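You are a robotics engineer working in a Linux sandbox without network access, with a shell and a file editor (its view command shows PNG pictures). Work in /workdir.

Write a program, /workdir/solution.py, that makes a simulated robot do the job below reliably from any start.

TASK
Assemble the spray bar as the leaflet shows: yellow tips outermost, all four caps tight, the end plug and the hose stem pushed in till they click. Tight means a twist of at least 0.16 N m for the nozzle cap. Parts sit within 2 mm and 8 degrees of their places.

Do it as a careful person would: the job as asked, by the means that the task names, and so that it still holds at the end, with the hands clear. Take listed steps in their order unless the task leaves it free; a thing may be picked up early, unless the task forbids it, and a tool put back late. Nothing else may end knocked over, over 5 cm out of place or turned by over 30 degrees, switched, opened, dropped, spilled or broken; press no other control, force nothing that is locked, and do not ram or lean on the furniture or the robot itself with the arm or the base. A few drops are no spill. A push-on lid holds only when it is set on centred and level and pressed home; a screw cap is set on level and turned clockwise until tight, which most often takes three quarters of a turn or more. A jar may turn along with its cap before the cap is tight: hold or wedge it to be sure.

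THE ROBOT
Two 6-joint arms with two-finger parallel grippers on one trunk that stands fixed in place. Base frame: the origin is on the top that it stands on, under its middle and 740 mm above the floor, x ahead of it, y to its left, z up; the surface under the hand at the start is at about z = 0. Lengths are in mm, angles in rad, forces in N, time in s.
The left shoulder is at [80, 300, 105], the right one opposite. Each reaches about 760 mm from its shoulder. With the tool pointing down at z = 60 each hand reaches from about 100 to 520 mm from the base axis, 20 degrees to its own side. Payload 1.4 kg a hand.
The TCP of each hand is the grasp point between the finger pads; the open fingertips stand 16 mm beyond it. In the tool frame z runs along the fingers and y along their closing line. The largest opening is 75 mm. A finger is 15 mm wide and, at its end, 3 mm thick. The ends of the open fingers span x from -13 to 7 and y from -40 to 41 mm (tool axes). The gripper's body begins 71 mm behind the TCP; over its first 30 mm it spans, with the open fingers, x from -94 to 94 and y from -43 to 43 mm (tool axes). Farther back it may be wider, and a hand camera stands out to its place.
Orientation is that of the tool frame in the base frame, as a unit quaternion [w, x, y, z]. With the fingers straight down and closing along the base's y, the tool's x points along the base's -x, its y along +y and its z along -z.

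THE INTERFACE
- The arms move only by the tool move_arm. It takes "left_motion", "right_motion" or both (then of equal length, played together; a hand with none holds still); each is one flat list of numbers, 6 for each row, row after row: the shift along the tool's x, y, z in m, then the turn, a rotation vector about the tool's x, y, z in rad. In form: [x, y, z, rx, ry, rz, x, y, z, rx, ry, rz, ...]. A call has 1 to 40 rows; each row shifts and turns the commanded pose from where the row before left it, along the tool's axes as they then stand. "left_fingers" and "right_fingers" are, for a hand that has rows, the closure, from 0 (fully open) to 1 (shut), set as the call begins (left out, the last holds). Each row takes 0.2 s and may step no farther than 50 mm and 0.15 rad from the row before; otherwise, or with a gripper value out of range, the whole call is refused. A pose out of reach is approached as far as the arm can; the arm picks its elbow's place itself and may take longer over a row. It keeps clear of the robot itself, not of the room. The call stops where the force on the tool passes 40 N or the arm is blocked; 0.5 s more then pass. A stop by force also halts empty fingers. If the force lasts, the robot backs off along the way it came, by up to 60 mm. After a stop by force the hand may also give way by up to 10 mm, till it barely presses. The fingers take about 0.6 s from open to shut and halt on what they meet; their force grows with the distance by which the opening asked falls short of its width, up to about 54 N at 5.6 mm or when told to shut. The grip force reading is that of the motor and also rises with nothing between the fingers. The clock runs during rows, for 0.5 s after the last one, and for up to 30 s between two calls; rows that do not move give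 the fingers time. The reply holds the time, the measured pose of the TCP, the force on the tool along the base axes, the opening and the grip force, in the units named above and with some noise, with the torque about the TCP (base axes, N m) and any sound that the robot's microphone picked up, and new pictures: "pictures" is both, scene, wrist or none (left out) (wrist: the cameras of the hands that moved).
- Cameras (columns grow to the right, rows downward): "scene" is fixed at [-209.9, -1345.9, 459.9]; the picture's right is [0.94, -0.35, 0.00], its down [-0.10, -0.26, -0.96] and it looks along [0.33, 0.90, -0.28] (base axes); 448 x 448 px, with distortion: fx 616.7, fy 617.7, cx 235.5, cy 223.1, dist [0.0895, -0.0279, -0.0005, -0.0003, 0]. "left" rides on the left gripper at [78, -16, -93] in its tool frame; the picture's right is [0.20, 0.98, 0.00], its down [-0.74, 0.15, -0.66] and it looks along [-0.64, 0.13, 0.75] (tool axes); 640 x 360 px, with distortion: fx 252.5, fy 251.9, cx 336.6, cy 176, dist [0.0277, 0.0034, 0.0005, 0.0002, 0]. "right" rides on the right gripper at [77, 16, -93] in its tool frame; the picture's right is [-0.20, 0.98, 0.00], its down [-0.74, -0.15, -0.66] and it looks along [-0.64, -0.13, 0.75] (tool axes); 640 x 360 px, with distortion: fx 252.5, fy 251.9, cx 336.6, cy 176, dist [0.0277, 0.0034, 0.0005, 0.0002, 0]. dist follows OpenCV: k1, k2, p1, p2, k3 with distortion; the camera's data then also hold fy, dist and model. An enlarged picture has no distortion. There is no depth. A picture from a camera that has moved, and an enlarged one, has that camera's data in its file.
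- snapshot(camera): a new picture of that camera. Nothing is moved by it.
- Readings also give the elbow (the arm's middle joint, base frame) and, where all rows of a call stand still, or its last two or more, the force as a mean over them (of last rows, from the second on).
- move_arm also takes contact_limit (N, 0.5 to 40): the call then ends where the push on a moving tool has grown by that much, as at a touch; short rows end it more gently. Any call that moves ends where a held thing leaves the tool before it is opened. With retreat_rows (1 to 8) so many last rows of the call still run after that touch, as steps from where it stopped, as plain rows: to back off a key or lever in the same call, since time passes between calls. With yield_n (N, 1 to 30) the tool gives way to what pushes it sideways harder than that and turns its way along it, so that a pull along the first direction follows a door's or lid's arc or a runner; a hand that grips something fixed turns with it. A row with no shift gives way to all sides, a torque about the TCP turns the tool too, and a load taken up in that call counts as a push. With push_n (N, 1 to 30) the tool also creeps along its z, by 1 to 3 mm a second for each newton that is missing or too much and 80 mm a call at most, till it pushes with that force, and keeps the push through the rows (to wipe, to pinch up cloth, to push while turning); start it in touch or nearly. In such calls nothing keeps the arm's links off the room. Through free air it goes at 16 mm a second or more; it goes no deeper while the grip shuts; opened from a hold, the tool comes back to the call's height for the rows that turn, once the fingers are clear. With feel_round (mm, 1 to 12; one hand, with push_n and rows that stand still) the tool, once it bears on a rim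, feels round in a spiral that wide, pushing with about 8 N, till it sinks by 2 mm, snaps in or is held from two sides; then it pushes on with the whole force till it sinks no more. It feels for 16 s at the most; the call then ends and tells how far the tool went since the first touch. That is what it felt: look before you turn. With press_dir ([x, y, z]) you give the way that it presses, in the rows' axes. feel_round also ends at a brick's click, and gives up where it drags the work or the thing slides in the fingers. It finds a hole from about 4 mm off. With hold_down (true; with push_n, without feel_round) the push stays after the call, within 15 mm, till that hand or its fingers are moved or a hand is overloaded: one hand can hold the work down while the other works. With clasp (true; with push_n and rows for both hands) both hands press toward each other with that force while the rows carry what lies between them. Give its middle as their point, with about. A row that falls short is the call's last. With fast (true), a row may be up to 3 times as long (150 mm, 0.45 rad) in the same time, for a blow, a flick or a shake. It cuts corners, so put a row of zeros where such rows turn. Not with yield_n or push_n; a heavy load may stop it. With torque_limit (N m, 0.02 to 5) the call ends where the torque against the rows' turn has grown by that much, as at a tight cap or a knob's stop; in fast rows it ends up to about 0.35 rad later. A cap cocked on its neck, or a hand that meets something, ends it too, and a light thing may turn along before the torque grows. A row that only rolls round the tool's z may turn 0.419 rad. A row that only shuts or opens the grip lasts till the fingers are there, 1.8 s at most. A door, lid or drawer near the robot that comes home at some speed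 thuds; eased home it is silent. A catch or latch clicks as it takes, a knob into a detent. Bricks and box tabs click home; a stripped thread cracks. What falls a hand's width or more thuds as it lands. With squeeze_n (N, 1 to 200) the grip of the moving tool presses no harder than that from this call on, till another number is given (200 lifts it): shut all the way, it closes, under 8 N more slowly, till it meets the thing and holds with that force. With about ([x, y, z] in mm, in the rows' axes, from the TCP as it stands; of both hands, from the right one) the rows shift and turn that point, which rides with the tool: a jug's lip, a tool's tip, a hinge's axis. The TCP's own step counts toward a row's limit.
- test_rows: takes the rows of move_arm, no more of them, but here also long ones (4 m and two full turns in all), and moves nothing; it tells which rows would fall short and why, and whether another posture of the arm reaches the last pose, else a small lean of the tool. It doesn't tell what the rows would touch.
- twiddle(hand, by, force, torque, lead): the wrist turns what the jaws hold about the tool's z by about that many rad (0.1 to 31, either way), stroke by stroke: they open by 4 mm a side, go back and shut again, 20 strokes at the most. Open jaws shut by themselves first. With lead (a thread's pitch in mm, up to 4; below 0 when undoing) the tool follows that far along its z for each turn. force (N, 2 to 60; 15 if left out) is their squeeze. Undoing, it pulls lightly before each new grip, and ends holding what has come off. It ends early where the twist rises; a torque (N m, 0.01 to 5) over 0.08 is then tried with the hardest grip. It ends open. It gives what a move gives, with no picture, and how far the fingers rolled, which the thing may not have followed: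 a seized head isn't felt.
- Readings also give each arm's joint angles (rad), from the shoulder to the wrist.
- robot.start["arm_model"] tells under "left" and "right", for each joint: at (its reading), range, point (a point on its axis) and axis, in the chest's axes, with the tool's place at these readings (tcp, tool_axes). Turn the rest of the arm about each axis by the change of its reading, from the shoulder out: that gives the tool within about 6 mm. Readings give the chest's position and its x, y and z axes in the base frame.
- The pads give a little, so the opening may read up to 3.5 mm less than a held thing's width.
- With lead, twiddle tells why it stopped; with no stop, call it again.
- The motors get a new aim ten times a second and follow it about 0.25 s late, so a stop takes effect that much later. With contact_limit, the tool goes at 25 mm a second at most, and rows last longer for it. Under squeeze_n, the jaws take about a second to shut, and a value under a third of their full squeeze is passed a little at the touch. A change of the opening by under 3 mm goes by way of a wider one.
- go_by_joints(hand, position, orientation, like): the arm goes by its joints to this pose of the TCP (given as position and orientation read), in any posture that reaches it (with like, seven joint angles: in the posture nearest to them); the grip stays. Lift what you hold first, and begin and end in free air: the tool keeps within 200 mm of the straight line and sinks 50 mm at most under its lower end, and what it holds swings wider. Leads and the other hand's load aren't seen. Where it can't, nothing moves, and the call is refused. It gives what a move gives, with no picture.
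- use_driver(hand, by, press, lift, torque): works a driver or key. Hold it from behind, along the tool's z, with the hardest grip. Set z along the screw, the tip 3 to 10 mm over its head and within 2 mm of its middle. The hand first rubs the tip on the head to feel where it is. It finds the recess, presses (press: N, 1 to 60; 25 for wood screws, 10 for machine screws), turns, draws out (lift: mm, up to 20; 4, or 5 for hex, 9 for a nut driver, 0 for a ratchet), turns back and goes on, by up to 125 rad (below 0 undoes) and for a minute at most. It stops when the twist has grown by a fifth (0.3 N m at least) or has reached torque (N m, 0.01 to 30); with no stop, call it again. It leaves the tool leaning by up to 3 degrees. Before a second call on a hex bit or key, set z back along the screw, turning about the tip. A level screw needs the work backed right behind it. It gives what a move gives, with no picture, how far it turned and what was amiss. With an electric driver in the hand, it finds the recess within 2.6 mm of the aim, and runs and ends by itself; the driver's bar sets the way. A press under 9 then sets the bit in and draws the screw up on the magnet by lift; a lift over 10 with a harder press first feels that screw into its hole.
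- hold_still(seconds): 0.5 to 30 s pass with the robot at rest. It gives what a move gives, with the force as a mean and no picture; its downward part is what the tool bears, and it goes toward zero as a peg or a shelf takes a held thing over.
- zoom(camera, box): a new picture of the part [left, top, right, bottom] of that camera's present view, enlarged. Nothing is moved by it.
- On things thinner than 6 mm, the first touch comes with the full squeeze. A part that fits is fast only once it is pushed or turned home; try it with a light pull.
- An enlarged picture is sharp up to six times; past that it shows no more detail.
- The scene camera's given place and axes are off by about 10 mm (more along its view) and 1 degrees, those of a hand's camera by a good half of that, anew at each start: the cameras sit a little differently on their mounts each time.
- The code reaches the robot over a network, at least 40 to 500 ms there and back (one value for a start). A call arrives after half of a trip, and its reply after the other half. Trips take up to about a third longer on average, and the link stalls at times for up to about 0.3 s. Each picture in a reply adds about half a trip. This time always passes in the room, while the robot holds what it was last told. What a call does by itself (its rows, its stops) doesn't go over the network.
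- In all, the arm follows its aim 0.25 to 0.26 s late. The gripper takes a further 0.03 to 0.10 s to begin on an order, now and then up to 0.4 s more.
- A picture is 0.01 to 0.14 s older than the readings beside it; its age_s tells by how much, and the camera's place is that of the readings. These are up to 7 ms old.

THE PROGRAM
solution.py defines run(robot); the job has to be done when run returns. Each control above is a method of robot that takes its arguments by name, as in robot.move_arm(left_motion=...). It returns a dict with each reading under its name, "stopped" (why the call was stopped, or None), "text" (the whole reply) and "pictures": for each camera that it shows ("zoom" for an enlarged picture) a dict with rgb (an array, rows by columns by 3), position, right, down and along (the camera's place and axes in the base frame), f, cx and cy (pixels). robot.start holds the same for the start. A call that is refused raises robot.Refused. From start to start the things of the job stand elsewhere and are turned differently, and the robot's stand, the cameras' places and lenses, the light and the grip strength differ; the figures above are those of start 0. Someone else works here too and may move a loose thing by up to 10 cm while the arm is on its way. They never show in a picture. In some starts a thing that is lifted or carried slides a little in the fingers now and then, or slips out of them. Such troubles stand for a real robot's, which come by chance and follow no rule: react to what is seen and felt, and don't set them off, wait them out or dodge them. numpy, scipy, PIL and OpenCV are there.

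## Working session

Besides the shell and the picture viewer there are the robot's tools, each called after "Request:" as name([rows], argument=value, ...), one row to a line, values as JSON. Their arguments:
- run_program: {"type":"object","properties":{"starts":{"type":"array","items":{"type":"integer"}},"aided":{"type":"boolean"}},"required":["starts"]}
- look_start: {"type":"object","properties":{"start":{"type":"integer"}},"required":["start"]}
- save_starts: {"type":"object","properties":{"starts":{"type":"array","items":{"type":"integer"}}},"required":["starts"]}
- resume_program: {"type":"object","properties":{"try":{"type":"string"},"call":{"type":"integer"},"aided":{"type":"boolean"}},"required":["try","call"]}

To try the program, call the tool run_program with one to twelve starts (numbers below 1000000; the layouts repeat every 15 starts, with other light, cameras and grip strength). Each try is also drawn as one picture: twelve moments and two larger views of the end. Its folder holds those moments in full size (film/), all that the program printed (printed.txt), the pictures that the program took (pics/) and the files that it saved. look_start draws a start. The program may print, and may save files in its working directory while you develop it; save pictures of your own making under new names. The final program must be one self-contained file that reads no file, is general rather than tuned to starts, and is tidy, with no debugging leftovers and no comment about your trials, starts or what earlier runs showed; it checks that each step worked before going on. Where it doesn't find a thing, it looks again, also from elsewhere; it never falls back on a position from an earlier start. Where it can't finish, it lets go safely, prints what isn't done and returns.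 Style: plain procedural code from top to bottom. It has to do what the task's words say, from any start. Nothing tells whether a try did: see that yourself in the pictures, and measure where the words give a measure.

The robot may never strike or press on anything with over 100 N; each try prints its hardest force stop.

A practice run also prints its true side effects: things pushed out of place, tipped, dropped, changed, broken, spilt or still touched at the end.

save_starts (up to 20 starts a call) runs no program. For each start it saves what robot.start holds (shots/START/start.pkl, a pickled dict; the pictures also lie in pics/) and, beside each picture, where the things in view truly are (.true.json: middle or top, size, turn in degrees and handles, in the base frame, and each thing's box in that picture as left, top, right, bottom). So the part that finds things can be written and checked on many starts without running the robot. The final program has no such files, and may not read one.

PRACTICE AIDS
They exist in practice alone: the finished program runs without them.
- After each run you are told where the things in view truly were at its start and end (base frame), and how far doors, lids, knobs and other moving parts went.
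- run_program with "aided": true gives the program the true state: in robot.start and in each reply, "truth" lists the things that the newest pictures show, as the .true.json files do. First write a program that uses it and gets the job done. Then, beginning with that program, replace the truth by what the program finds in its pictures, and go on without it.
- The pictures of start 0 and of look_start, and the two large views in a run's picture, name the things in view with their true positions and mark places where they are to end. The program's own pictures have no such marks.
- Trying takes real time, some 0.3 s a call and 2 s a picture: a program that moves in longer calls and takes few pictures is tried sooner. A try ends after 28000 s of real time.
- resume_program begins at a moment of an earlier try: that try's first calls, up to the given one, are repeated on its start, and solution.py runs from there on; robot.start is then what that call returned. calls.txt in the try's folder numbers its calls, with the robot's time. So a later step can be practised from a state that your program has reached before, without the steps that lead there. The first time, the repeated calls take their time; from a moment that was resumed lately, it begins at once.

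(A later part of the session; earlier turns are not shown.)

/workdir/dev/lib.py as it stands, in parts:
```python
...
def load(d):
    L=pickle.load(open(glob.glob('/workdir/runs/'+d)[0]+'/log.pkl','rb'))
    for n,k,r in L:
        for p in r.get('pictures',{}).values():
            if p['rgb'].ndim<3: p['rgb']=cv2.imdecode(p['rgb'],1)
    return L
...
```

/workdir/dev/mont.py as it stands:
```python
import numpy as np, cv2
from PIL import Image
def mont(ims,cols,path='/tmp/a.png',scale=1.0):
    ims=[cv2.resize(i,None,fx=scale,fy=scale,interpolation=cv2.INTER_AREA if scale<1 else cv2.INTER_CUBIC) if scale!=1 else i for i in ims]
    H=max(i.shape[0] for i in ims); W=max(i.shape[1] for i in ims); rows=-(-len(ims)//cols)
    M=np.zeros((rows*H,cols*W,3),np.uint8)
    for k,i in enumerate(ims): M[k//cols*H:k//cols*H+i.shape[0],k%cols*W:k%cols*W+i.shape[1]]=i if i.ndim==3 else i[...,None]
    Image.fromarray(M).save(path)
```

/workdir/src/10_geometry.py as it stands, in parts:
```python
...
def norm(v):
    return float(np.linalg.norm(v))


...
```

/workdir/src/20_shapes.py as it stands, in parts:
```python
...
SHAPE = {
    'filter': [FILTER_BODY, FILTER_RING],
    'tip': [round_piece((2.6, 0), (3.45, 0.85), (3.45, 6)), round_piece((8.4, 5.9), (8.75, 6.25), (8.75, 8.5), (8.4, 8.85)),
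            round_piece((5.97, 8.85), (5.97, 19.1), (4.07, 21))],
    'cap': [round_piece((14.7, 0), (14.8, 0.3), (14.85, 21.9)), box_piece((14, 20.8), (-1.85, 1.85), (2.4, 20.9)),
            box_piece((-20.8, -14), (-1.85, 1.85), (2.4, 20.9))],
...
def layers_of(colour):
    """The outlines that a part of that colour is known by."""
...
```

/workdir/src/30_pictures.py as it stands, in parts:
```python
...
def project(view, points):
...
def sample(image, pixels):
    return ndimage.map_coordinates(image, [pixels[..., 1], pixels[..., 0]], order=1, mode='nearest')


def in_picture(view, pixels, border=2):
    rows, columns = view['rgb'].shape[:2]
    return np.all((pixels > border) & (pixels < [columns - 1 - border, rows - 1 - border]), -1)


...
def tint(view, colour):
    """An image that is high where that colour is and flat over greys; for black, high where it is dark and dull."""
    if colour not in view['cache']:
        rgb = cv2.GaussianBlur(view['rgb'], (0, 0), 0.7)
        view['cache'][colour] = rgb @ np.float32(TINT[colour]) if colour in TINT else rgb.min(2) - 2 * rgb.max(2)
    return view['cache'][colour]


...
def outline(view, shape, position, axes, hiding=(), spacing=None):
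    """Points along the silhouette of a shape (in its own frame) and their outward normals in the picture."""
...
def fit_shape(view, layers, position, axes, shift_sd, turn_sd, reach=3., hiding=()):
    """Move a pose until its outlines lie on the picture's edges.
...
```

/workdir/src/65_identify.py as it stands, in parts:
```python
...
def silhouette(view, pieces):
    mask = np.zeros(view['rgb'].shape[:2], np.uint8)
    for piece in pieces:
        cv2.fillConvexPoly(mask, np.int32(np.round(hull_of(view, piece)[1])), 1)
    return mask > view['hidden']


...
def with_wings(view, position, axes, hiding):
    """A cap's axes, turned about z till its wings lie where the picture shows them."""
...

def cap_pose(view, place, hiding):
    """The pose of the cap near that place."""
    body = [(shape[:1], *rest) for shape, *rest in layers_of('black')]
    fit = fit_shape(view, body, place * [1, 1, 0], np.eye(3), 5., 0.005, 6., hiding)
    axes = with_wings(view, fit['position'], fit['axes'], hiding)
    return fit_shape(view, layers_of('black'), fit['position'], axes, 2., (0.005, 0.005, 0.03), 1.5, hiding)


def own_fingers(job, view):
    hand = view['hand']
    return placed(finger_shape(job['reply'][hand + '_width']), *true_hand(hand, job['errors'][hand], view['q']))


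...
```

```bash
cd /workdir; cat src/75_*.py src/80_*.py
```

```text
# ---------------------------------------------------------------- moving one hand

def fingers_to(hand, opening):
    return {hand + '_fingers': float(np.clip(1 - opening / 75, 0, 1))}


def set_fingers(job, hand, opening, **options):
    call(job, 'move_arm', **{hand + '_motion': [0.] * 18}, **fingers_to(hand, opening), **options)


def line_to(job, hand, position, axes, step):
    """Joint angles along the straight line from the hand's pose to this one."""
    start, start_axes = hand_pose(job, hand)
    swing = turn_vector(axes @ start_axes.T)
    shares = np.linspace(0, 1, int(max(norm(position - start) / step, norm(swing) / 0.1)) + 2)[1:]
    path = [joints_for(job, hand, start + share * (position - start), turn(share * swing) @ start_axes, -0.15)
            for share in shares]
    return [joints_now(job, hand)] + [q for q in path if q is not None]


def shift_by(job, hand, shift, step=6.):
    position, axes = hand_pose(job, hand)
    return play(job, {hand: line_to(job, hand, position + shift, axes, step)})


def run_up(job, hand, position, axes, way):
    """Joint angles that end at the pose with every joint moving as it will along way: no slack is left to take up."""
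    goal, behind = (joints_for(job, hand, position - back * way, axes, -0.1) for back in (0, 8))
    if goal is None or behind is None:
        return None
    travel = np.where(goal - behind < -0.001, -1, 1) * np.maximum(np.abs(goal - behind), 0.013)
    return [goal - share * travel for share in (1, 1, 0.6, 0.3, 0.1, 0)]


def approach(job, hand, position, axes, way):
    """Go to a pose close by."""
    tail = run_up(job, hand, position, axes, way)
    if tail:
        play(job, {hand: sweep(hand, joints_now(job, hand), tail[0]) + tail[1:]})


def park(job, hand):
    if np.abs(joints_now(job, hand) - sided(hand, PARKED)).max() > 0.1:
        play(job, {hand: way_to(job, hand, sided(hand, PARKED), job['reply'][hand + '_width'])})


def travel(job, hand, position, axes, way, opening=None):
    """Go to a pose from anywhere, with the other arm out of the way."""
    park(job, 'left' if hand == 'right' else 'right')
    tail = run_up(job, hand, position, axes, way)
    if tail:
        width = max(job['reply'][hand + '_width'], opening or 0)
        play(job, {hand: way_to(job, hand, tail[0], width) + tail[1:]}, **(fingers_to(hand, opening) if opening else {}))


# ---------------------------------------------------------------- taking and letting go

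def is_holding(job, hand):
    part = job['held'][hand]
    return part is not None and HOLD[part['kind']][1] - 7 < job['reply'][hand + '_width'] < HOLD[part['kind']][1] + 14


def note_miss(job, hand, point):
    job['misses'].append((point, hand_pose(job, hand)[1]))
    note('MISS')  # DEV


def close_on(job, hand, part, squeeze):
    """Grip the part and note how it sits in the hand; tell whether the fingers met it."""
    set_fingers(job, hand, 0, squeeze_n=squeeze)
    position, axes = relative(hand_pose(job, hand), (part['position'], part['axes']))
    if part['kind'] in ('filter', 'tip'):
        axes = axes @ rot_z(np.arctan2(-axes[1, 0], axes[1, 1]))
    part['in hand'] = position - [0, position[1] + HOLD[part['kind']][0] * axes[1, 2], 0], axes
    job['held'][hand] = part
    note('  gripped', job['reply'][hand + '_width'], job['reply'][hand + '_finger_force'], part['in hand'][0] + HOLD[part['kind']][0] * axes[:, 2])  # DEV
    return is_holding(job, hand)


def let_go(job, hand, rise=25.):
    part = job['held'][hand]
    set_fingers(job, hand, max(job['reply'][hand + '_width'], HOLD[part['kind']][1]) + 12)
    job['held'][hand] = None
    shift_by(job, hand, rise * UP)


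def take(job, part, plan):
    """From above the part: line up, go down, grip and lift. Tells whether the part is in the hand."""
    hand, grip = plan['hand'], (plan['spin'], plan['lean'])
    position, axes = tool_on(part, *grip)
    top = np.vstack(placed(SHAPE[part['kind']], part['position'], part['axes']))[:, 2].max()
    rise = max(6., top + 4 - (FINGER_END @ axes.T + position)[:, 2].min()) * UP
    for tries_left in range(4, -1, -1):
        position, axes = tool_on(part, *grip)
        approach(job, hand, position + rise, axes, -UP)
        if not refit(job, hand, part):
            return False
        miss = tool_on(part, *grip)[0] - hand_pose(job, hand)[0]
        note('  pick miss', miss + rise)  # DEV
        if norm(miss[:2]) < (1.3 if tries_left > 1 else 2.5):
            break
    else:
        return False
    for _ in range(2):
        shift_by(job, hand, miss * UP, 3.)
        if not refit(job, hand, part):
            shift_by(job, hand, rise + 15 * UP)
            return False
        miss = tool_on(part, *grip)[0] - hand_pose(job, hand)[0]
        note('  at grip', miss)  # DEV
        if miss[2] > -1.5:
            break
    if close_on(job, hand, part, 30):
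        shift_by(job, hand, 45 * UP)
    if not is_holding(job, hand):
        let_go(job, hand)
    return is_holding(job, hand)


def measure_held(job, view, part):
    """Measure how the part sits between the fingers, where it may have slid; tell whether it was made out."""
    hand, layers = view['hand'], layers_of(part['colour'])
    errors, fingers = job['errors'][hand], finger_shape(job['reply'][hand + '_width'])
    own = dict(view, place=CAMERA_PLACE[hand] + errors[MOUNT], axes=turn(errors[MOUNT_TURN]) @ camera_axes(hand))
    position, axes = part['in hand']
    fit = fit_shape(own, layers, position, axes, (1.5, 1., 1.5), (0.015, 0.02, 0.1), 3.5, fingers)
    if fit['match'] < 0.7:
        for x, z, tilt in itertools.product((0, -6, 6), (0, -6, 6), (0, -0.3, 0.3)):
            turned = rot_y(tilt) @ axes
            slid = position + HOLD[part['kind']][0] * (axes[:, 2] - turned[:, 2]) + [x, 0, z]
            trial = fit_shape(own, layers, slid, turned, (4., 1., 4.), (0.03, 0.15, 0.2), 5., fingers)
            fit = trial if trial['match'] * trial['seen'] > 1.15 * fit['match'] * fit['seen'] else fit
    show(own, 'held', [(layers, fit)], fingers)  # DEV
    note('  held', fit['position'] - position, np.degrees(turn_vector(axes.T @ fit['axes'])), round(fit['match'], 2), round(fit['seen']))  # DEV
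    if fit['match'] > 0.5:
        part['in hand'] = fit['position'], fit['axes']
    return fit['match'] > 0.5


def held_pose(job, hand, q=None):
    position, axes = true_hand(hand, job['errors'][hand], joints_now(job, hand) if q is None else q)
    offset, attitude = job['held'][hand]['in hand']
    return position + axes @ offset, axes @ attitude


def carry(job, hand, goal):
    """Take the held part to where it waits before going in; tell whether it got there."""
    part = job['held'][hand]
    for least in (1., -2.):
        cost, spin = best_setting(job, room(job, part), hand, part['kind'], goal, part['in hand'], least)
        if cost < np.inf:
            travel(job, hand, *setting_poses(goal, part['in hand'], spin)[2], -goal['out'])
            return is_holding(job, hand)
    return False


def lay_down(job, hand, goal):
    """Lower the held part onto the table under it and let go."""
    part = job['held'][hand]
    measure_held(job, close_up(job, hand, np.vstack(placed(SHAPE[part['kind']], *held_pose(job, hand))), 8.), part)
    position, axes = hand_pose(job, hand)
    own, own_axes = held_pose(job, hand)
    swing = turn(np.cross(own_axes[:, 2], goal['axes'][:, 2]))
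    approach(job, hand, goal['position'] + 8 * UP + swing @ (position - own), swing @ axes, -UP)
    own, own_axes = held_pose(job, hand)
    shift_by(job, hand, -(own[2] + lowest_point(part['kind'], own_axes) + 2) * UP, 2.5)
    part['position'], part['axes'] = held_pose(job, hand)
    let_go(job, hand, 40.)
    note('laid down', part['position'], part['axes'][:, 2])  # DEV


def put_aside(job, hand):
    """Lay the held part on the nearest free spot that the hand can reach, in whichever way it can rest."""
    part, here = job['held'][hand], hand_pose(job, hand)[0]
    for tilt in sorted({0. if part['kind'] in ('filter', 'tip', 'cap') else HALF, LYING_TILT[part['kind']]}):
        for goal in table_goals(job, part, tilt, here):
            if best_setting(job, room(job, part), hand, part['kind'], goal, part['in hand'], 4.)[0] < 6:
                if carry(job, hand, goal):
                    lay_down(job, hand, goal)
                return


# ---------------------------------------------------------------- fitting a part to the bar

PORT_DEPTH = 12.1     # how deep a plug or stem sits once it has clicked
CLICK, UNCLICK = 'snap', 'pop'
CAP_TRAVEL = 5.5      # how far a cap sinks along its thread
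CAP_TWIST = 0.4       # N m; well above the 0.16 that counts as tight
WIDE = 58.            # an opening that clears the wings of a cap


def goal_for(job, kind, place):
    """The seat of a part, with the outlines that mark the spot in the seat's own frame."""
    origin, axes = job['bar']
    if kind in ('plug', 'stem'):
        out = axes @ [0, np.sign(PORT_PLACES[place][1]), 0]
        return dict(place=place, position=origin + axes @ PORT_PLACES[place] - PORT_DEPTH * out, axes=pointing(out), out=out,
                    seen=False, entry=PORT_DEPTH, layers=[(placed(PORT, PORT_DEPTH * UP, np.eye(3)), place, 0, PORT_DEPTH + 1)])
    sunk, entry = {'filter': (22., 22.), 'tip': (-2., 6.), 'cap': (2.5, 25.5)}[kind]
    layers = [(placed(SOCKET, sunk * UP, np.eye(3)), 'brass', sunk - 15, sunk + 1)]
    if kind != 'filter':
        layers.append((placed([FILTER_RING], (sunk - 22) * UP, np.eye(3)), 'green', sunk - 1, sunk + 9))
    if kind == 'cap':
        colour = 'yellow' if place in (0, 3) else 'red'
        layers.append((placed(SHAPE['tip'][1:], (sunk + 2) * UP, np.eye(3)), colour, sunk + 7, sunk + 24))
    return dict(place=place, position=origin + axes @ SOCKET_PLACES[place] - sunk * UP, axes=np.eye(3), out=UP, entry=entry,
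                seen=False, layers=layers)


def look_at_both(job, hand, goal):
    """One picture of the held part and its goal: the view, the part's pose and what hides the goal; or None."""
    part = job['held'][hand]
    target = [piece for layer in goal['layers'] for piece in placed(layer[0][:1], goal['position'], goal['axes'])]
    view = view_past(job, hand, np.vstack(placed(SHAPE[part['kind']], *held_pose(job, hand)) + target), 6.,
                     goal['position'] + goal['entry'] * goal['out'], part)
    if not measure_held(job, view, part):
        return None
    pose = held_pose(job, hand, view['q'])
    return view, pose, placed(SHAPE[part['kind']], *pose) + own_fingers(job, view)


def fit_goal(view, goal, position, shift_sd, reach, hiding):
    """Find the seat in a view; seen from the bar's side, a port's ring is partly behind its own pipe."""
    layers = goal['layers']
    if goal['place'] in PORT_PLACES and (view['place'] - position) @ goal['out'] < PORT_DEPTH - 5:
        layers = layers + [(placed(PORT_PIPE, PORT_DEPTH * UP, np.eye(3)), 'brass', 1, 0)]
    fit = fit_shape(view, layers, position, goal['axes'], shift_sd, 0.001, reach, hiding)
    show(view, 'goal', [(layers, fit)], hiding)  # DEV
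    return fit


def is_clear(fit):
    return fit['match'] > 0.6 and fit['seen'] > 12


def line_up(job, hand, goal, aim):
    """Bring the held part onto the goal's axis, or aim mm off it toward the camera, just before it enters.

    Returns how far it then is from its seat, or None if that fails."""
    out, wait = goal['out'], goal['entry'] + 5
    for tries_left in range(5, -1, -1):
        seen = is_holding(job, hand) and look_at_both(job, hand, goal)
        if not seen:
            return None
        view, pose, hiding = seen
        fit = fit_goal(view, goal, goal['position'], 2., 4., hiding)
        if fit['match'] < 0.8 and not goal['seen']:
            wider = fit_goal(view, goal, goal['position'], 4., 8., hiding)
            fit = wider if wider['match'] > fit['match'] + 0.1 else fit
        note('  goal', fit['position'], round(fit['match'], 2), round(fit['seen']))  # DEV
        if is_clear(fit):
            goal.update(position=fit['position'], seen=True)
        if not goal['seen'] and tries_left < 5:
            return None
        target = goal['position'] + aim * unit(np.cross(out, np.cross(view['place'] - goal['position'], out)))
        distance = (pose[0] - target) @ out
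        aside, askew = pose[0] - target - distance * out, np.cross(pose[1][:, 2], out)
        note('  aside', aside, 'gap', round(distance - goal['entry'], 1), 'askew', round(np.degrees(norm(askew)), 1))  # DEV
        slack = 1. if tries_left > 2 else 1.8
        if goal['seen'] and norm(aside) < 0.8 * slack and norm(askew) < 0.03 * slack and distance < wait + 4 * slack:
            return distance
        position, axes = hand_pose(job, hand)
        ahead = target + (wait if goal['seen'] else wait + 6) * out
        approach(job, hand, ahead + turn(askew) @ (position - pose[0]), turn(askew) @ axes, -out)
    return None


def set_in(job, hand, goal, distance):
    """Lower the lined-up part into its socket; if it doesn't get there, lift it again. Tells whether it is down."""
    start = hand_pose(job, hand)[0]
    shift_by(job, hand, -(distance + 2) * UP, 2.5)
    left = distance - (start - hand_pose(job, hand)[0])[2]
    note('  set in', round(left, 1), job['reply'][hand + '_force'])  # DEV
    if 1.2 < left < goal['entry'] - 2 and not job['reply']['stopped']:
        shift_by(job, hand, -(left + 2) * UP, 2.5)
        left = distance - (start - hand_pose(job, hand)[0])[2]
        note('  set in', round(left, 1), job['reply'][hand + '_force'])  # DEV
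    if left > 3 and is_holding(job, hand):
        shift_by(job, hand, (distance + 2) * UP, 4.)
    return left <= 3 and is_holding(job, hand)


def press(job, hand, way, force, rows):
    """Bring the hand's push along a way to that force; returns what was heard meanwhile."""
    along = (way @ hand_pose(job, hand)[1]).tolist()
    reply = call(job, 'move_arm', **{hand + '_motion': [0.] * 6 * rows}, push_n=force, press_dir=along)
    note('  press', force, hand_pose(job, hand)[0], reply[hand + '_force'])  # DEV
    return reply['text']


def port_gap(job, hand, goal):
    """How far the held plug or stem still stands out from its seat, by its place against the port's ring."""
    seen = look_at_both(job, hand, goal)
    if not seen:
        return np.inf
    view, pose, hiding = seen
    fit = fit_goal(view, goal, pose[0] - goal['out'], 0.3 + 3 * np.abs(goal['out']), 3., hiding)
    note('  port gap', pose[0] - fit['position'], round(fit['match'], 2))  # DEV
    return (pose[0] - fit['position']) @ goal['out'] if is_clear(fit) else np.inf


def click_in(job, hand, goal, distance):
    """Push the lined-up plug or stem in till it clicks; if it doesn't, draw it out again. Tells whether it clicked."""
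    out, start = goal['out'], hand_pose(job, hand)[0]
    home = CLICK in shift_by(job, hand, -(distance - 1) * out, 2.5)['text']
    for force in (7, 10, 14):
        if not home and is_holding(job, hand):
            home = CLICK in press(job, hand, -out, force, 8)
    if not is_holding(job, hand):
        return False
    home = home or port_gap(job, hand, goal) < 0.8
    if UNCLICK in press(job, hand, -out, 1, 14):
        home = CLICK in press(job, hand, -out, 8, 10)
        home = UNCLICK not in press(job, hand, -out, 2.5, 10) and home
    if not home:
        shift_by(job, hand, ((start - hand_pose(job, hand)[0]) @ out + 4) * out, 3.)
    return home and is_holding(job, hand)


def insert(job, hand, goal):
    """Bring the held part into its seat, with new tries a little to either side; tell whether it is in."""
    for aim in (0., 1.3, -1.3):
        distance = line_up(job, hand, goal, aim)
        if distance is None:
            return False
        if (click_in if goal['place'] in PORT_PLACES else set_in)(job, hand, goal, distance):
            return True
    return False


def is_seated(job, hand, part, goal):
    """Whether the part, let go, is seen in its seat."""
    found = refit(job, hand, part)
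    note('  seated', found, part['position'] - goal['position'], truth_near(job, middle_of(part)))  # DEV
    return found and norm(part['position'] - goal['position']) < 5 and (part['position'] - goal['position']) @ goal['out'] < 3


# ---------------------------------------------------------------- screwing a cap down

def outward(hand, point):
    """The heading from an arm's foot to a point: the middle of the range that the hand can turn through there."""
    return np.arctan2(*(point - arm_foot(hand))[1::-1])


def heading_of(hand, point, axes):
    """The heading of a tool, counted from outward."""
    return wrap(np.arctan2(-axes[0, 1], axes[1, 1]) - outward(hand, point))


def turn_round(job, hand, cap, pose, heading, opening, **options):
    """Turn the hand, which is to have this pose, about the cap's axis to a heading or as far as there is room."""
    centre, solids, balls = cap['position'], room(job, cap), hand_balls(hand, opening)
    angle = heading - heading_of(hand, centre, pose[1])
    path = [joints_now(job, hand)]
    for a in np.linspace(0, angle, int(abs(angle) / 0.12) + 2)[1:]:
        q = joints_for(job, hand, centre + rot_z(a) @ (pose[0] - centre), rot_z(a) @ pose[1], 0.03)
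        if q is None or arm_clearance(job, solids, hand, q, balls) < -2:
            break
        path += sweep(hand, path[-1], q)[1:]
    return play(job, {hand: path}, **options) if len(path) > 1 else job['reply']


def stroke(job, hand, cap):
    """Turn the held cap clockwise as far as the wrist goes, and open; returns the turn and whether the cap resisted."""
    position, axes = hand_pose(job, hand)
    first, resisted = heading_of(hand, cap['position'], axes), False
    if first > 0.1 - HALF:
        reply = turn_round(job, hand, cap, (position - UP, axes), -HALF, HOLD['cap'][1], torque_limit=CAP_TWIST)
        resisted = 'torque' in (reply['stopped'] or '')
    turned = first - heading_of(hand, cap['position'], hand_pose(job, hand)[1])
    cap['axes'] = rot_z(-turned) @ cap['axes']
    note('  stroke', round(np.degrees(turned)), resisted, job['reply'][hand + '_moment'], job['reply'][hand + '_force'], job['reply'][hand + '_width'], job['reply']['stopped'])  # DEV
    set_fingers(job, hand, WIDE)
    job['held'][hand] = None
    return turned, resisted


def round_cap(cap, hand, heading):
    """The pose of the tool round a cap on its socket."""
    return tool_on(dict(cap, axes=np.eye(3)), outward(hand, cap['position']) + heading, USUAL_LEAN)


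def swing_to(job, hand, cap, heading):
    """Turn the open hand round the cap to a heading."""
    now = heading_of(hand, cap['position'], hand_pose(job, hand)[1])
    turn_round(job, hand, cap, round_cap(cap, hand, now), heading, WIDE)


def grip_again(job, hand, cap):
    """Swing back and grip the cap between its wings; tell whether it is held."""
    wings = np.arctan2(cap['axes'][1, 0], cap['axes'][0, 0]) - outward(hand, cap['position'])
    heading = wrap(wings - 0.3, np.pi) + 0.3
    swing_to(job, hand, cap, heading)
    for tries_left in range(2, -1, -1):
        found = refit(job, hand, cap)
        wings = np.arctan2(cap['axes'][1, 0], cap['axes'][0, 0]) - outward(hand, cap['position'])
        position, axes = round_cap(cap, hand, heading + wrap(wings - heading, np.pi) / 2)
        miss = position - hand_pose(job, hand)[0]
        note('  regrip', found, cap['position'], miss, round(np.degrees(wrap(wings - heading, np.pi))))  # DEV
        if not tries_left or norm(miss) < 2.5:
            break
        play(job, {hand: line_to(job, hand, position, axes, 3.)})
    return close_on(job, hand, cap, 200)


def leave_cap(job, hand, cap):
    swing_to(job, hand, cap, 0.)
    shift_by(job, hand, 38 * UP)


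def screw_down(job, hand, cap, goal):
    """Turn the cap that was just set on, stroke by stroke, until it is down and resists; tell whether it does."""
    nearer = 'left' if goal['position'][1] > 0 else 'right'
    total, resisted = stroke(job, hand, cap)
    if hand != nearer or abs(hand_pose(job, hand)[1][2, 2]) < 0.93:
        shift_by(job, hand, 38 * UP)
        hand = nearer
        position, axes = round_cap(cap, hand, 0.)
        travel(job, hand, position + 32 * UP, axes, -UP, WIDE)
        refit(job, hand, cap)
        play(job, {hand: line_to(job, hand, *round_cap(cap, hand, 0.), 4.)})
    tight = False
    for _ in range(9):
        if not grip_again(job, hand, cap):
            set_fingers(job, hand, WIDE)
            job['held'][hand] = None
            continue
        turned, resisted = stroke(job, hand, cap)
        total += turned
        tight = resisted and total > 3.3 * np.pi
        if tight:
            break
    leave_cap(job, hand, cap)
    found = refit(job, hand, cap)
    note('  cap done', tight, round(np.degrees(total)), found, cap['position'] - goal['position'], truth_near(job, middle_of(cap)))  # DEV
    return tight
```

```bash
cd /workdir; cat src/90_*.py; cat dev/lib.py dev/d.py dev/m.py
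```

```text
# ---------------------------------------------------------------- the job
# The leaflet's steps in their order: the colour of the parts and the places that take them.

STEPS = (('green', (0, 1, 2, 3)), ('yellow', (0, 3)), ('red', (1, 2)), ('black', (0, 1, 2, 3)),
         ('orange', ('orange',)), ('blue', ('blue',)))


def open_places(job, colour, places):
    filled = [part['place'] for part in job['parts'] if part['colour'] == colour]
    return [place for place in places if place not in filled]


def give_up_on(job, hand, part):
    """Forget where a part was, so that it is searched for."""
    note('LOST', part['colour'], job['reply']['stopped'])  # DEV
    if job['held'][hand]:
        let_go(job, hand)
    job['lost'] = True
    for either in SIDE:
        park(job, either)


def look_closer(job, part):
    """Go and see how a part lies."""
    found = viewpoint(job, part)
    if found is None:
        job['misses'].append((middle_of(part), np.eye(3)))
        return give_up_on(job, 'left', part)
    hand, pose = found
    travel(job, hand, *pose, -UP, 50.)
    if not examine(job, hand, part):
        note_miss(job, hand, middle_of(part))
        give_up_on(job, hand, part)


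def fetch(job, part, plan):
    """Pick the part up as planned, if it still lies as was thought; tell whether it is in the hand."""
    hand, thought = plan['hand'], dict(part)
    position, axes = tool_on(part, plan['spin'], plan['lean'])
    travel(job, hand, position + 40 * UP, axes, -UP, opening_for(part['kind']))
    if not examine(job, hand, part):
        note_miss(job, hand, middle_of(part))
        give_up_on(job, hand, part)
        return False
    if part['kind'] == 'cap' and part['axes'][:, 0] @ thought['axes'][:, 0] < 0:
        part['axes'] = part['axes'] @ rot_z(np.pi)
    change = norm(turn_vector(thought['axes'].T @ part['axes']))
    if change > 0.2 or norm(middle_of(part) - middle_of(thought)) > 6 or (part['kind'] == 'cap' and not thought['known']):
        return False
    if not take(job, part, plan):
        note_miss(job, hand, middle_of(part))
        return False
    return True


def deliver(job, hand, part, goal):
    """Take the held part to its goal and see that it is well in place there."""
    if not carry(job, hand, goal) or (goal['place'] is not None and not insert(job, hand, goal)):
        if is_holding(job, hand):
            note_miss(job, hand, goal['position'])
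            shift_by(job, hand, 15 * goal['out'])
            put_aside(job, hand)
        if job['held'][hand]:
            give_up_on(job, hand, part)
        return
    if goal['place'] is None:
        return lay_down(job, hand, goal)
    spin = held_pose(job, hand)[1]
    part.update(position=goal['position'], axes=turn(np.cross(spin[:, 2], goal['out'])) @ spin, place=goal['place'])
    if part['kind'] == 'cap':
        part['faulty'] = not screw_down(job, hand, part, goal)
        return
    let_go(job, hand)
    if not is_seated(job, hand, part, goal):
        note('NOT SEATED')  # DEV


def fill(job, colour, places):
    """Fit a part of that colour at each of the places; tell whether all are filled."""
    for _ in range(4 * len(places) + 10):
        free = open_places(job, colour, places)
        if not free:
            break
        if job['lost']:
            search(job)
        loose = [part for part in job['parts'] if part['colour'] == colour and part['place'] is None]
        if not loose:
            break
        part = max(loose, key=lambda p: abs(p['position'][1] - job['bar'][0][1]) - 200 * len(misses_near(job, middle_of(p))) + 900 * p['known'])
        t = time.process_time()  # DEV
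        plan = (part['known'] or is_upright(part)) and plan_for(job, part, [goal_for(job, KIND[colour], place) for place in free])
        note('PLAN', colour, part['position'], part['axes'][:, 2], plan and (round(plan['cost'], 1), plan['hand'], round(plan['spin'], 2), round(plan['lean'], 2), plan['goal']['place'], plan['goal']['position']), round(time.process_time() - t, 1))  # DEV
        if not plan:
            if part['known']:
                job['misses'].append((middle_of(part), np.eye(3)))
            look_closer(job, part)
        elif fetch(job, part, plan):
            deliver(job, plan['hand'], part, plan['goal'])
    return not open_places(job, colour, places) and not any(part.get('faulty') for part in job['parts'])


def new_job(robot):
    start = robot.start
    return dict(robot=robot, reply=start, rounds=0, lens={}, marks=[], parts=[], misses=[], bar=None, lost=False,
                held={hand: None for hand in SIDE},
                mount={hand: relative(read_pose(start, hand), given_pose(start['pictures'][hand])) for hand in SIDE},
                errors={hand: np.zeros(len(ERROR_SD)) for hand in SIDE},
                prior={hand: (np.zeros(len(ERROR_SD)), ERROR_SD.copy()) for hand in SIDE})


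def assemble(job):
    if not map_station(job):
        return
    for colour, places in STEPS:
        if not fill(job, colour, places):
            break
    for hand in SIDE:
        park(job, hand)


def report(job):
    undone = [f'{colour} {KIND[colour]} at {place}' for colour, places in STEPS for place in open_places(job, colour, places)]
    undone += [f"{part['kind']} at {part['place']} is not sure to be home" for part in job['parts'] if part.get('faulty')]
    print('Not done: ' + '; '.join(undone) if undone else 'The spray bar is assembled.')


def run(robot):
    job = new_job(robot)
    assemble(job)
    report(job)
import glob,pickle,sys,time
sys.path.insert(0,'/workdir/dev')
for f in sorted(glob.glob('/workdir/src/*.py')): exec(compile(open(f).read(),f,'exec'))
from mont import mont
np.set_printoptions(precision=2, suppress=True, linewidth=170)
def note(*a): pass
def show(*a): pass
def truth_near(*a): pass
def load(d):
    L=pickle.load(open(glob.glob('/workdir/runs/'+d)[0]+'/log.pkl','rb'))
    for n,k,r in L:
        for p in r.get('pictures',{}).values():
            if p['rgb'].ndim<3: p['rgb']=cv2.imdecode(p['rgb'],1)
    return L
def rawview(p,white=None):
    rgb=p['rgb']; white=white_of(rgb) if white is None else white
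    return dict(rgb=rgb.astype(np.float32)*np.float32(0.6/white),white=white,place=np.array(p['position'],float),axes=Rotation.from_matrix(np.array([p['right'],p['down'],p['along']],float).T).as_matrix(),
        f=np.array([p['f'],p.get('fy',p['f'])],float),centre=np.array([p['cx'],p['cy']],float),dist=np.array(p.get('dist',np.zeros(5)),float),cache={})
def img(v): return np.ascontiguousarray(np.clip(v['rgb']*255,0,255).astype(np.uint8))
def draw(im,v,shape,p,R,col=(255,0,255),hiding=(),k=1):
    pts,_=outline(v,shape,p,R,hiding)
    for u in project(v,pts@R.T+p): cv2.circle(im,tuple(np.round(((u+.5)*k-.5)*8).astype(int)),8,col,-1,cv2.LINE_AA,3)
    return im
def frame(axis,spin=0.):
    z=unit(axis); x=np.cross([0,1.,0],z) if abs(z[2])>0.9 else np.cross(UP,z); x=unit(x)
    return np.c_[x,np.cross(z,x),z]@rot_z(spin)
def views(L):
    out=[]; wh={}
    for i,(n,k,r) in enumerate(L):
        for c,p in r.get('pictures',{}).items():
            h=k['camera'] if c=='zoom' else c
            if h=='scene': continue
            v=rawview(p,wh.get(h) if c=='zoom' else None); wh[h]=v['white']
            R=v['axes']@camera_axes(h).T; v['qcam']=inverse(h,v['place']-R@CAMERA_PLACE[h],R,-0.05)
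            if c!='zoom': v['qtool']=inverse(h,*read_pose(r,h),-0.05)
            v.update(hand=h,i=i,zoom=c=='zoom',truth=r.get('truth'),p=p); out.append(v)
    return out
def truths(L):
    T={}
    for n,k,r in L:
        for t in r.get('truth',[]): T[tuple(t['centre'])]=t
    return list(T.values())
def survey_views(s):
    L=load(f'00[78]_start{s}'); V=[v for v in views(L) if not v['zoom'] and v['qcam'] is not None and v['i']<=19]
    for v in V: v['q']=v['qcam']; v['slopes']=camera_slopes(v['hand'],v['q'])
    return L,V
def mosaic(V,z,xs,ys):
    G=np.stack(np.meshgrid(xs,ys,indexing='ij')+[np.full((len(xs),len(ys)),z)],-1) if False else np.dstack([*np.meshgrid(xs,ys,indexing='ij'),np.full((len(xs),len(ys)),float(z))])
    S=[]
    for h in SIDE:
        W=[v for v in V if v['hand']==h]; fm=cv2.dilate((np.percentile([v['rgb'].mean(2) for v in W],80,axis=0)<0.42).astype(np.uint8),np.ones((9,9)))
        for v in W:
            u=project(v,G).astype(np.float32); im=cv2.remap(v['rgb'],u[...,0],u[...,1],cv2.INTER_LINEAR)
            d=G-v['place']; ok=in_picture(v,u)&(cv2.remap(fm,u[...,0],u[...,1],cv2.INTER_NEAREST)==0)&((d@v['axes'][:,2])>30)&(-d[...,2]/np.linalg.norm(d,axis=2)>0.6)
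            im[~ok]=np.nan; S.append(im)
    import warnings; warnings.simplefilter('ignore')
    return np.nan_to_num(np.nanmedian(S,0))
def mapped(s):
    L,V=survey_views(s); S=[x for v in V for x in spots_of(v)]
    job=dict(errors=rough_errors(V,S),prior={h:(np.zeros(len(ERROR_SD)),ERROR_SD.copy()) for h in SIDE}); settle_views(job['errors'],V)
    job['marks']=[mark_of(g) for g in gather(S) if len(g)>1]
    adjust(job,3); job['m']=[measure_mount(job,h,V) for h in SIDE]; adjust(job,6); settle_views(job['errors'],V)
    return L,V,job
def loadjob(d,idx=None):
    L=load(d); job=pickle.load(open(glob.glob('/workdir/runs/'+d)[0]+'/job.pkl','rb')); V=[]
    job.setdefault('mount',{h:(CAMERA_PLACE[h],camera_axes(h)) for h in SIDE}); job.setdefault('misses',[])
    for i,(n,k,r) in enumerate(L):
        if idx is not None and i not in idx: continue
        for c,p in r.get('pictures',{}).items():
            h=k['camera'] if c=='zoom' else c
            if h=='scene': continue
            v=view_of(job,h,p,job['lens'][h]['white'] if c=='zoom' else None); v.update(i=i,zoom=c=='zoom'); V.append(v)
    return L,V,job
def label(im,t): cv2.putText(im,str(t),(5,22),0,0.7,(255,0,255),2); return im
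def joint_fit(W,make,p0,pos,axes,free_sd,view_sd=0.3,iters=5,reach=3):
    """make(params)->layers; shared position + per-view shift"""
    from scipy.optimize import least_squares
    p=np.array(p0,float); n=len(p); pos=np.array(pos,float); off=np.zeros((len(W),3))
    def sd(h,P):
        e=np.roll(h,-1,0)-h; l=np.linalg.norm(e,axis=1,keepdims=True); k=l[:,0]>1e-6; nn=np.c_[e[:,1],-e[:,0]][k]/l[k]; return (P@nn.T-(h[k]*nn).sum(1)).max(1)
    for it in range(iters):
        Ed=[]
        for v,o in zip(W,off):
            sc=v['f'][0]/((pos-v['place'])@v['axes'][:,2]); e=[]
            for sh,col,lo,hi in make(p):
                pt,nr=outline(v,sh,pos+o,axes); k=(pt[:,2]>=lo)&(pt[:,2]<=hi); pt,nr=pt[k],nr[k]
                if len(pt)==0: e.append(np.zeros((0,2))); continue
                u=project(v,pt@axes.T+pos+o); of,fl=find_edges(tint(v,col),u,nr,max(reach*0.55**it,0.6)*sc); k=fl>0.25*np.percentile(fl,70)
                e.append((u+nr*of[:,None])[k])
            Ed.append((sc,e))
        def res(x):
            out=[(x[:n]-p0)/free_sd,x[n+3:]/view_sd]; Ly=make(x[:n])
            for j,(v,(sc,e)) in enumerate(zip(W,Ed)):
                P=x[n:n+3]+x[n+3+3*j:n+6+3*j]
                for (sh,*_),ee in zip(Ly,e):
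                    if len(ee): out.append(np.min([sd(hull_of(v,pc@axes.T+P)[1],ee) for pc in sh],0)/sc/0.1)
            return np.concatenate(out)
        o=least_squares(res,np.r_[p,pos,off.ravel()],loss='soft_l1',f_scale=1.0+2*(it<2),max_nfev=8,diff_step=None); p=o.x[:n]; pos=o.x[n:n+3]; off=o.x[n+3:].reshape(-1,3)
    ims=[]
    for v,o_ in zip(W,off):
        im=img(v)
        for sh,*_ in make(p): draw(im,v,sh,pos+o_,axes)
        ims.append(im)
    return p,pos,off,ims,np.median(abs(o.fun))*0.1
def drawbox(im,v,c,R,lo,hi,col=(255,0,255),k=1):
    P=box_piece(*zip(lo,hi))@R.T+c
    for i in range(8):
        for j in (1,2,4):
            if not i&j:
                X=np.linspace(P[i],P[i|j],12)
                if ((X-v['place'])@v['axes'][:,2]).min()>20: cv2.polylines(im,[np.round(((project(v,X)+.5)*k-.5)*8).astype(np.int32)],False,col,1,cv2.LINE_AA,3)
import sys,glob,re
for a in sys.argv[1:]:
  for d in sorted(glob.glob('/workdir/runs/'+a)):
    print('=====',d.split('/')[-1]); N=open(d+'/notes.txt').read().split('\n'); plan=None; ex=None; out=[]
    for l in N:
        l=re.sub(r'array\(|\s+(?=\])|(?<=\[)\s+','',l); l=re.sub(r'\s+',' ',l).replace('])',']').replace('., ',',').replace(', ',',')
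        odd=False
        if 'PLAN' in l: plan=l; ex=None; odd=bool(re.search(r",None,|\((9|\d\d)\.\d,'",l)); 
        if 'examined' in l: ex=l
        if re.search('MISS|LOST|NOT|laid|left the|thud|pop|crack|blocked|force on|reach|cap done False|regrip False|seated False|Refus|WARN',l): odd=True
        m=re.search(r'set in (\S+)',l)
        if m and float(m.group(1))>3: odd=True
        m=re.search(r' held \[(.*?)\] \[(.*?)\] (\S+)',l)
        if m and (max(abs(float(x)) for x in m.group(1).split())>3 or max(abs(float(x)) for x in m.group(2).split()[:2])>4 or float(m.group(3))<0.6): odd=True
        if 'press 14' in l: odd=True
        if odd:
            if plan and plan!=l: out.append(plan)
            if ex: out.append(ex)
            plan=ex=None; out.append(l)
    lim=int(__import__('os').environ.get('N',40))
    print('\n'.join(x[:170] for x in out[:lim]))
    if len(out)>lim: print('...',len(out)-lim,'more')
import sys,glob,cv2,numpy as np
# m.py cols run:sel,sel run:sel ...   (sel = call number, call range a-b, or name; 'n.name' for both)
n=int(sys.argv[1]); sel=[]
for arg in sys.argv[2:]:
    run,what=arg.split(':'); fs=sorted(glob.glob(glob.glob('/workdir/runs/'+run)[0]+'/dbg_*.jpg'))
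    for a in what.split(','):
        num,_,name=a.partition('.') if a[0].isdigit() else ('0-9999','',a)
        lo,_,hi=num.partition('-')
        sel+=[f for f in fs if int(lo)<=int(f.split('dbg_')[1].split('_')[1])<=int(hi or lo) and name in f.split('dbg_')[1]]
w=min(1500//n,500); h=w*9//16
ims=[cv2.resize(cv2.imread(f),(w,h),interpolation=cv2.INTER_AREA) for f in sel]
while len(ims)%n: ims.append(np.zeros((h,w,3),np.uint8))
cv2.imwrite('/tmp/m.png',np.vstack([np.hstack(ims[i:i+n]) for i in range(0,len(ims),n)])); print(len(sel))
```

```bash
cd /workdir; ls -la /tmp/caps.pkl; python - <<'E'
import pickle,numpy as np
C=pickle.load(open('/tmp/caps.pkl','rb'))
print(len(C), [ (c[0],c[1]) for c in C][:100]); print(C[0][2].keys(), C[0][3], len(C[0][4]))
E
N=30 python dev/d.py 016_start8 016_start13
```

```text
-rw-r--r-- 1 agent agent 128089585 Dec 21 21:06 /tmp/caps.pkl
93 [(0, 'ex'), (0, 'ex'), (0, 'held'), (0, 'held'), (0, 're'), (0, 're'), (0, 'ex'), (0, 'ex'), (0, 'held'), (0, 'held'), (0, 'ex'), (0, 'held'), (0, 'held'), (0, 'held'), (0, 'held'), (0, 're'), (0, 're'), (0, 're'), (0, 'ex'), (0, 'ex'), (0, 'held'), (0, 'held'), (0, 're'), (0, 're'), (0, 'ex'), (0, 'ex'), (0, 'held'), (0, 'held'), (0, 'held'), (0, 're'), (0, 're'), (4, 'ex'), (4, 'ex'), (4, 'held'), (4, 'held'), (4, 'held'), (4, 're'), (4, 're'), (4, 'ex'), (4, 'ex'), (4, 'held'), (4, 'held'), (4, 'held'), (4, 're'), (4, 're'), (4, 'ex'), (4, 'ex'), (4, 'held'), (4, 'held'), (4, 'held'), (4, 'held'), (4, 'held'), (4, 're'), (4, 're'), (4, 'ex'), (4, 'ex'), (4, 'held'), (4, 'held'), (4, 'held'), (4, 're'), (4, 're'), (10, 'ex'), (10, 'ex'), (10, 'held'), (10, 'held'), (10, 're'), (10, 're'), (10, 'ex'), (10, 'ex'), (10, 'held'), (10, 'held'), (10, 'held'), (10, 'held'), (10, 're'), (10, 're'), (10, 'ex'),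 (10, 'ex'), (10, 'held'), (10, 'held'), (10, 'held'), (10, 'held'), (10, 'held'), (10, 'held'), (10, 're'), (10, 're'), (10, 'ex'), (10, 'ex'), (10, 'held'), (10, 'held'), (10, 'held'), (10, 'held'), (10, 're'), (10, 're')]
dict_keys(['hand', 'q', 'slopes', 'white', 'cache', 'rgb', 'f', 'centre', 'dist', 'place', 'axes', 'i', 'zoom']) [305.2 207.5   0. ] 4
===== 016_start8
76 PLAN green [192.3 -180.5 5.4] [-0.6 -0.8 0.2] (4.5,'left',0.26,1.75,None,[290. ,74.8,5.1]) 11.9
79 PLAN green [191.4 -185.7 11.6] [-0.6 -0.8 0.2] (4.3,'left',0.0,1.75,None,[290. ,74.8,5.1]) 11.7
81 examined ([190.8,-184.6,11.8],[-0.6,-0.8,0.2],0.8) [('filter',[184,-193,7],81)]
89 held [1. 0.2 -2.8] [0.2 0.3 -0.2] 0.59 14
93 laid down [289.6 74.5 5.7] [0. -1. 0.2]
93 PLAN green [289.6 74.5 5.7] [0. -1. 0.2] (4.8,'right',3.14,-1.06,1,[338.3,-248. ,54.]) 0.8
96 examined ([287.6,78.8,4.4],[0. ,-1. ,0.2],1.0) [('filter',[290,62,7],81)]
106 held [-10.6 -1.2 10.4] [0.5 -5.7 3.4] 0.9 32
113 set in 7.1 [-0.7,-0.2,3.5]
114 set in 5.7 [-0.9,-0.9,5.6]
123 set in 10.6 [0.7,-1.1,5.2]
124 set in 7.9 [0.6,-2.7,7.7]
131 set in 6.5 [-1.1,-0.8,3.4]
132 set in 5.1 [-2.5,-2.2,8.8]
133 MISS
141 laid down [282.2 -392.5 3.2] [0.5 0.9 0.2]
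141 PLAN green [282.2 -392.5 3.2] [0.5 0.9 0.2] (4.9,'right',0.0,-1.71,None,[142.8,-132.6,5.1]) 8.6
143 PLAN green [280.3 -382. 6.] [0.5 0.8 0.1] (4.9,'right',2.88,-1.52,None,[142.8,-132.6,5.1]) 10.6
145 examined ([280.5,-381.8,5.8],[0.5,0.8,0.1],1.0) [('filter',[291,-371,7],81)]
157 laid down [142.9 -133. 7.4] [-0.9 -0.5 0.2]
159 PLAN green [143.4 -132.2 7.1] [-0.9 -0.5 0.2] (4.5,'right',3.14,-0.86,1,[338.3,-248. ,54.]) 1.5
161 examined ([142.9,-132. ,7.],[-0.9,-0.5,0.2],1.0) [('filter',[130,-140,7],81)]
169 held [-5.4 -1.5 6.8] [-1.5 0.9 -0.4] 0.87 35
171 MISS
178 laid down [289.8 -379.7 -1.7] [-0. 0. 1.]
204 PLAN yellow [136.8 -383.3 12.6] [1. 0.2 -0.2] (5.5,'right',0.0,1.31,0,[338.2,-326. ,78.]) 0.8
206 examined ([136.2,-382.5,13.3],[1. ,0.1,-0.3],1.0) [('ay tip',[149,-383,8],104)]
217 set in 3.8 [-1.7,-0.6,2.8]
218 set in 3.2 [-5.4,1.7,6.2]
280 PLAN black [514.3 99. 0.] [0. 0. 1.] (3.1,'left',5.76,0.45,3,[338.5,-92. ,73.5]) 0.9
... 73 more
===== 016_start13
79 PLAN green [319.8 -129.7 0.] [0. 0. 1.] (12.1,'right',0.0,0.6,0,[343.4,-275.7,54.]) 3.4
81 PLAN green [319.9 -128.2 6.1] [0. 0. 1.] (9.2,'left',3.14,-0.2,None,[130,-140,-0.]) 7.3
85 examined None [('filter',[318,-131,21],0)]
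85 MISS
85 LOST green None
107 PLAN green [319.7 -129. 0.] [0. 0. 1.] (11.2,'right',0.0,0.6,0,[343.4,-275.7,54.]) 2.5
109 PLAN green [319.6 -128.3 6.2] [0. -0. 1.] (12.0,'left',3.14,-0.2,None,[130,-140,-0.]) 6.2
113 examined None [('filter',[318,-131,21],0)]
113 MISS
113 LOST green None
135 PLAN green [319.9 -129.8 0.] [0. 0. 1.] (12.3,'right',0.0,0.6,0,[343.4,-275.7,54.]) 3.7
137 PLAN green [320.1 -128.2 6.4] [0. 0. 1.] (15.2,'left',3.14,-0.2,None,[130,-140,-0.]) 9.0
141 examined None [('filter',[318,-131,21],0)]
141 MISS
141 LOST green None
163 PLAN green [319.7 -129.8 0.] [0. 0. 1.] (12.0,'right',0.0,0.6,0,[343.4,-275.7,54.]) 3.9
165 PLAN green [320.1 -128.2 6.2] [0. 0. 1.] (18.2,'left',3.14,-0.2,None,[130,-140,-0.]) 8.5
169 examined None [('filter',[318,-131,21],0)]
169 MISS
169 LOST green None
191 PLAN green [319.8 -129.3 0.] [0. 0. 1.] (11.7,'right',0.0,0.6,0,[343.4,-275.7,54.]) 3.2
193 PLAN green [319.9 -128.1 6.1] [0. 0. 1.] (21.0,'left',3.14,-0.2,None,[130,-140,-0.]) 8.3
197 examined None [('filter',[318,-131,21],0)]
197 MISS
197 LOST green None
219 PLAN green [320. -129.9 0.] [0. 0. 1.] (12.7,'right',0.0,0.6,0,[343.4,-275.7,54.]) 2.5
221 PLAN green [319.9 -128.1 6.4] [0. 0. 1.] (23.9,'left',3.14,-0.2,None,[130,-140,-0.]) 6.4
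225 examined None [('filter',[318,-131,21],0)]
225 MISS
225 LOST green None
... 26 more
```

```bash
cd /workdir; python - <<'E'
import re
p='src/65_identify.py'; s=open(p).read()
old=s[s.index("def cap_pose"):s.index("def own_fingers")]
new='''def darkest_spot(view, place, hiding):
    """The spot near a place where the outline of a cap parts dark from bright best."""
    points, normals = outline(dict(view, hidden=0 * view['hidden']), SHAPE['cap'][:1], place, np.eye(3))
    step = 2 * view['f'][0] / norm(place - view['place'])
    covered = ndimage.binary_dilation(silhouette(view, hiding) | (view['hidden'] > 0), iterations=int(2 * step))
    spots = place + [(x, y, 0) for x in range(-20, 21, 2) for y in range(-20, 21, 2)]
    pixels = project(view, spots[:, None] + points)
    inner, outer = (sample(tint(view, 'black'), pixels + side * step * normals) for side in (-1, 1))
    usable = in_picture(view, pixels) & (sample(np.float32(covered), pixels) == 0)
    return spots[(np.minimum(inner - outer - 0.05, 0.25) * usable).sum(1).argmax()]


def cap_pose(view, place, hiding):
    """The pose of the cap near that place."""
    body = [(shape[:1], *rest) for shape, *rest in layers_of('black')]
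    fit = fit_shape(view, body, darkest_spot(view, place * [1, 1, 0], hiding), np.eye(3), 4., 0.005, 4., hiding)
    axes = with_wings(view, fit['position'], fit['axes'], hiding)
    return fit_shape(view, layers_of('black'), fit['position'], axes, 2., (0.005, 0.005, 0.03), 1.5, hiding)


'''
s=s.replace(old,new); open(p,'w').write(s)
E
cat > /tmp/t.py <<'E'
exec(open('/workdir/dev/lib.py').read())
C=pickle.load(open('/tmp/caps.pkl','rb')); rng=np.random.default_rng(0); ims=[]; bad=0; n=0; t=time.time()
for s,k,v,pos,F in C:
    if k!='ex': continue
    v['hidden']=np.zeros(v['rgb'].shape[:2],np.uint8); out=[]
    for j in range(4):
        a=rng.uniform(0,7); d=np.array([np.cos(a),np.sin(a),0])*(0,7,12,16)[j]
        f=cap_pose(v,pos+d,F); e=norm((f['position']-pos)[:2]); out.append('%.1f/%.2f'%(e,f['match'])); n+=1; bad+=e>2.5 or f['match']<0.55
    print(s,v['i'],out)
print(bad,n,time.time()-t)
E
python /tmp/t.py
```

```text
Traceback (most recent call last):
  File "/tmp/t.py", line 8, in <module>
    f=cap_pose(v,pos+d,F); e=norm((f['position']-pos)[:2]); out.append('%.1f/%.2f'%(e,f['match'])); n+=1; bad+=e>2.5 or f['match']<0.55
  File "/workdir/src/65_identify.py", line 105, in cap_pose
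    fit = fit_shape(view, body, darkest_spot(view, place * [1, 1, 0], hiding), np.eye(3), 4., 0.005, 4., hiding)
                                ~~~~~~~~~~~~^^^^^^^^^^^^^^^^^^^^^^^^^^^^^^^^^
  File "/workdir/src/65_identify.py", line 97, in darkest_spot
    inner, outer = (sample(tint(view, 'black'), pixels + side * step * normals) for side in (-1, 1))
    ^^^^^^^^^^^^
  File "/workdir/src/65_identify.py", line 97, in <genexpr>
    inner, outer = (sample(tint(view, 'black'), pixels + side * step * normals) for side in (-1, 1))
                           ~~~~^^^^^^^^^^^^^^^
  File "/workdir/src/30_pictures.py", line 47, in tint
    rgb = cv2.GaussianBlur(view['rgb'], (0, 0), 0.7)
cv2.error: OpenCV(4.12.0) /io/opencv/modules/imgproc/src/smooth.dispatch.cpp:202: error: (-2:Unspecified error) in function 'cv::Mat cv::getGaussianKernel(int, double, int)'
> :
>     'ktype == CV_32F || ktype == CV_64F'
> where
>     'ktype' is 7 (CV_16F)
```

```bash
cd /workdir; sed -i "s/    v\['hidden'\]=/    v['rgb']=np.float32(v['rgb']); v['hidden']=/" /tmp/t.py; python /tmp/t.py
```

```text
0 199 ['0.3/0.85', '0.3/0.85', '0.3/0.85', '0.3/0.85']
0 201 ['0.1/0.95', '0.1/0.95', '0.1/0.95', '0.1/0.95']
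0 253 ['0.1/0.78', '0.0/0.78', '0.1/0.78', '0.0/0.78']
0 255 ['0.9/0.69', '0.9/0.70', '0.8/0.74', '0.8/0.74']
0 272 ['0.1/0.84', '0.1/0.83', '0.1/0.83', '0.1/0.83']
0 323 ['0.1/0.90', '0.1/0.90', '0.1/0.90', '0.1/0.90']
0 325 ['0.1/0.91', '0.1/0.92', '0.1/0.92', '0.1/0.92']
0 367 ['0.2/0.83', '5.4/0.44', '5.5/0.42', '7.3/0.45']
0 369 ['0.2/0.81', '0.2/0.81', '0.2/0.81', '5.6/0.45']
4 166 ['0.1/0.92', '0.1/0.92', '0.1/0.92', '0.1/0.92']
4 168 ['0.1/0.88', '0.1/0.89', '0.0/0.88', '0.1/0.87']
4 213 ['0.1/0.93', '0.1/0.93', '0.1/0.93', '0.1/0.93']
4 215 ['0.1/0.91', '0.0/0.90', '0.0/0.91', '0.0/0.90']
4 262 ['0.1/0.91', '0.1/0.91', '0.1/0.91', '0.1/0.91']
4 264 ['0.1/0.89', '0.1/0.89', '0.1/0.89', '0.1/0.89']
4 312 ['0.1/0.90', '0.1/0.90', '0.1/0.90', '0.1/0.90']
4 314 ['0.1/0.89', '0.1/0.89', '0.1/0.89', '0.1/0.90']
10 176 ['0.0/0.91', '0.0/0.91', '0.0/0.91', '0.0/0.91']
10 178 ['0.0/0.93', '0.0/0.93', '0.0/0.93', '0.0/0.93']
10 219 ['0.1/0.81', '0.1/0.80', '0.1/0.81', '0.1/0.81']
10 221 ['0.0/0.84', '0.0/0.84', '0.0/0.84', '0.0/0.84']
10 266 ['0.0/0.91', '0.0/0.91', '0.0/0.91', '0.0/0.91']
10 268 ['0.1/0.92', '0.1/0.92', '0.1/0.92', '0.1/0.92']
10 320 ['0.0/0.88', '0.0/0.89', '0.1/0.89', '0.0/0.88']
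10 323 ['0.1/0.92', '0.1/0.91', '0.1/0.91', '0.1/0.90']
4 100 42.227325439453125
```

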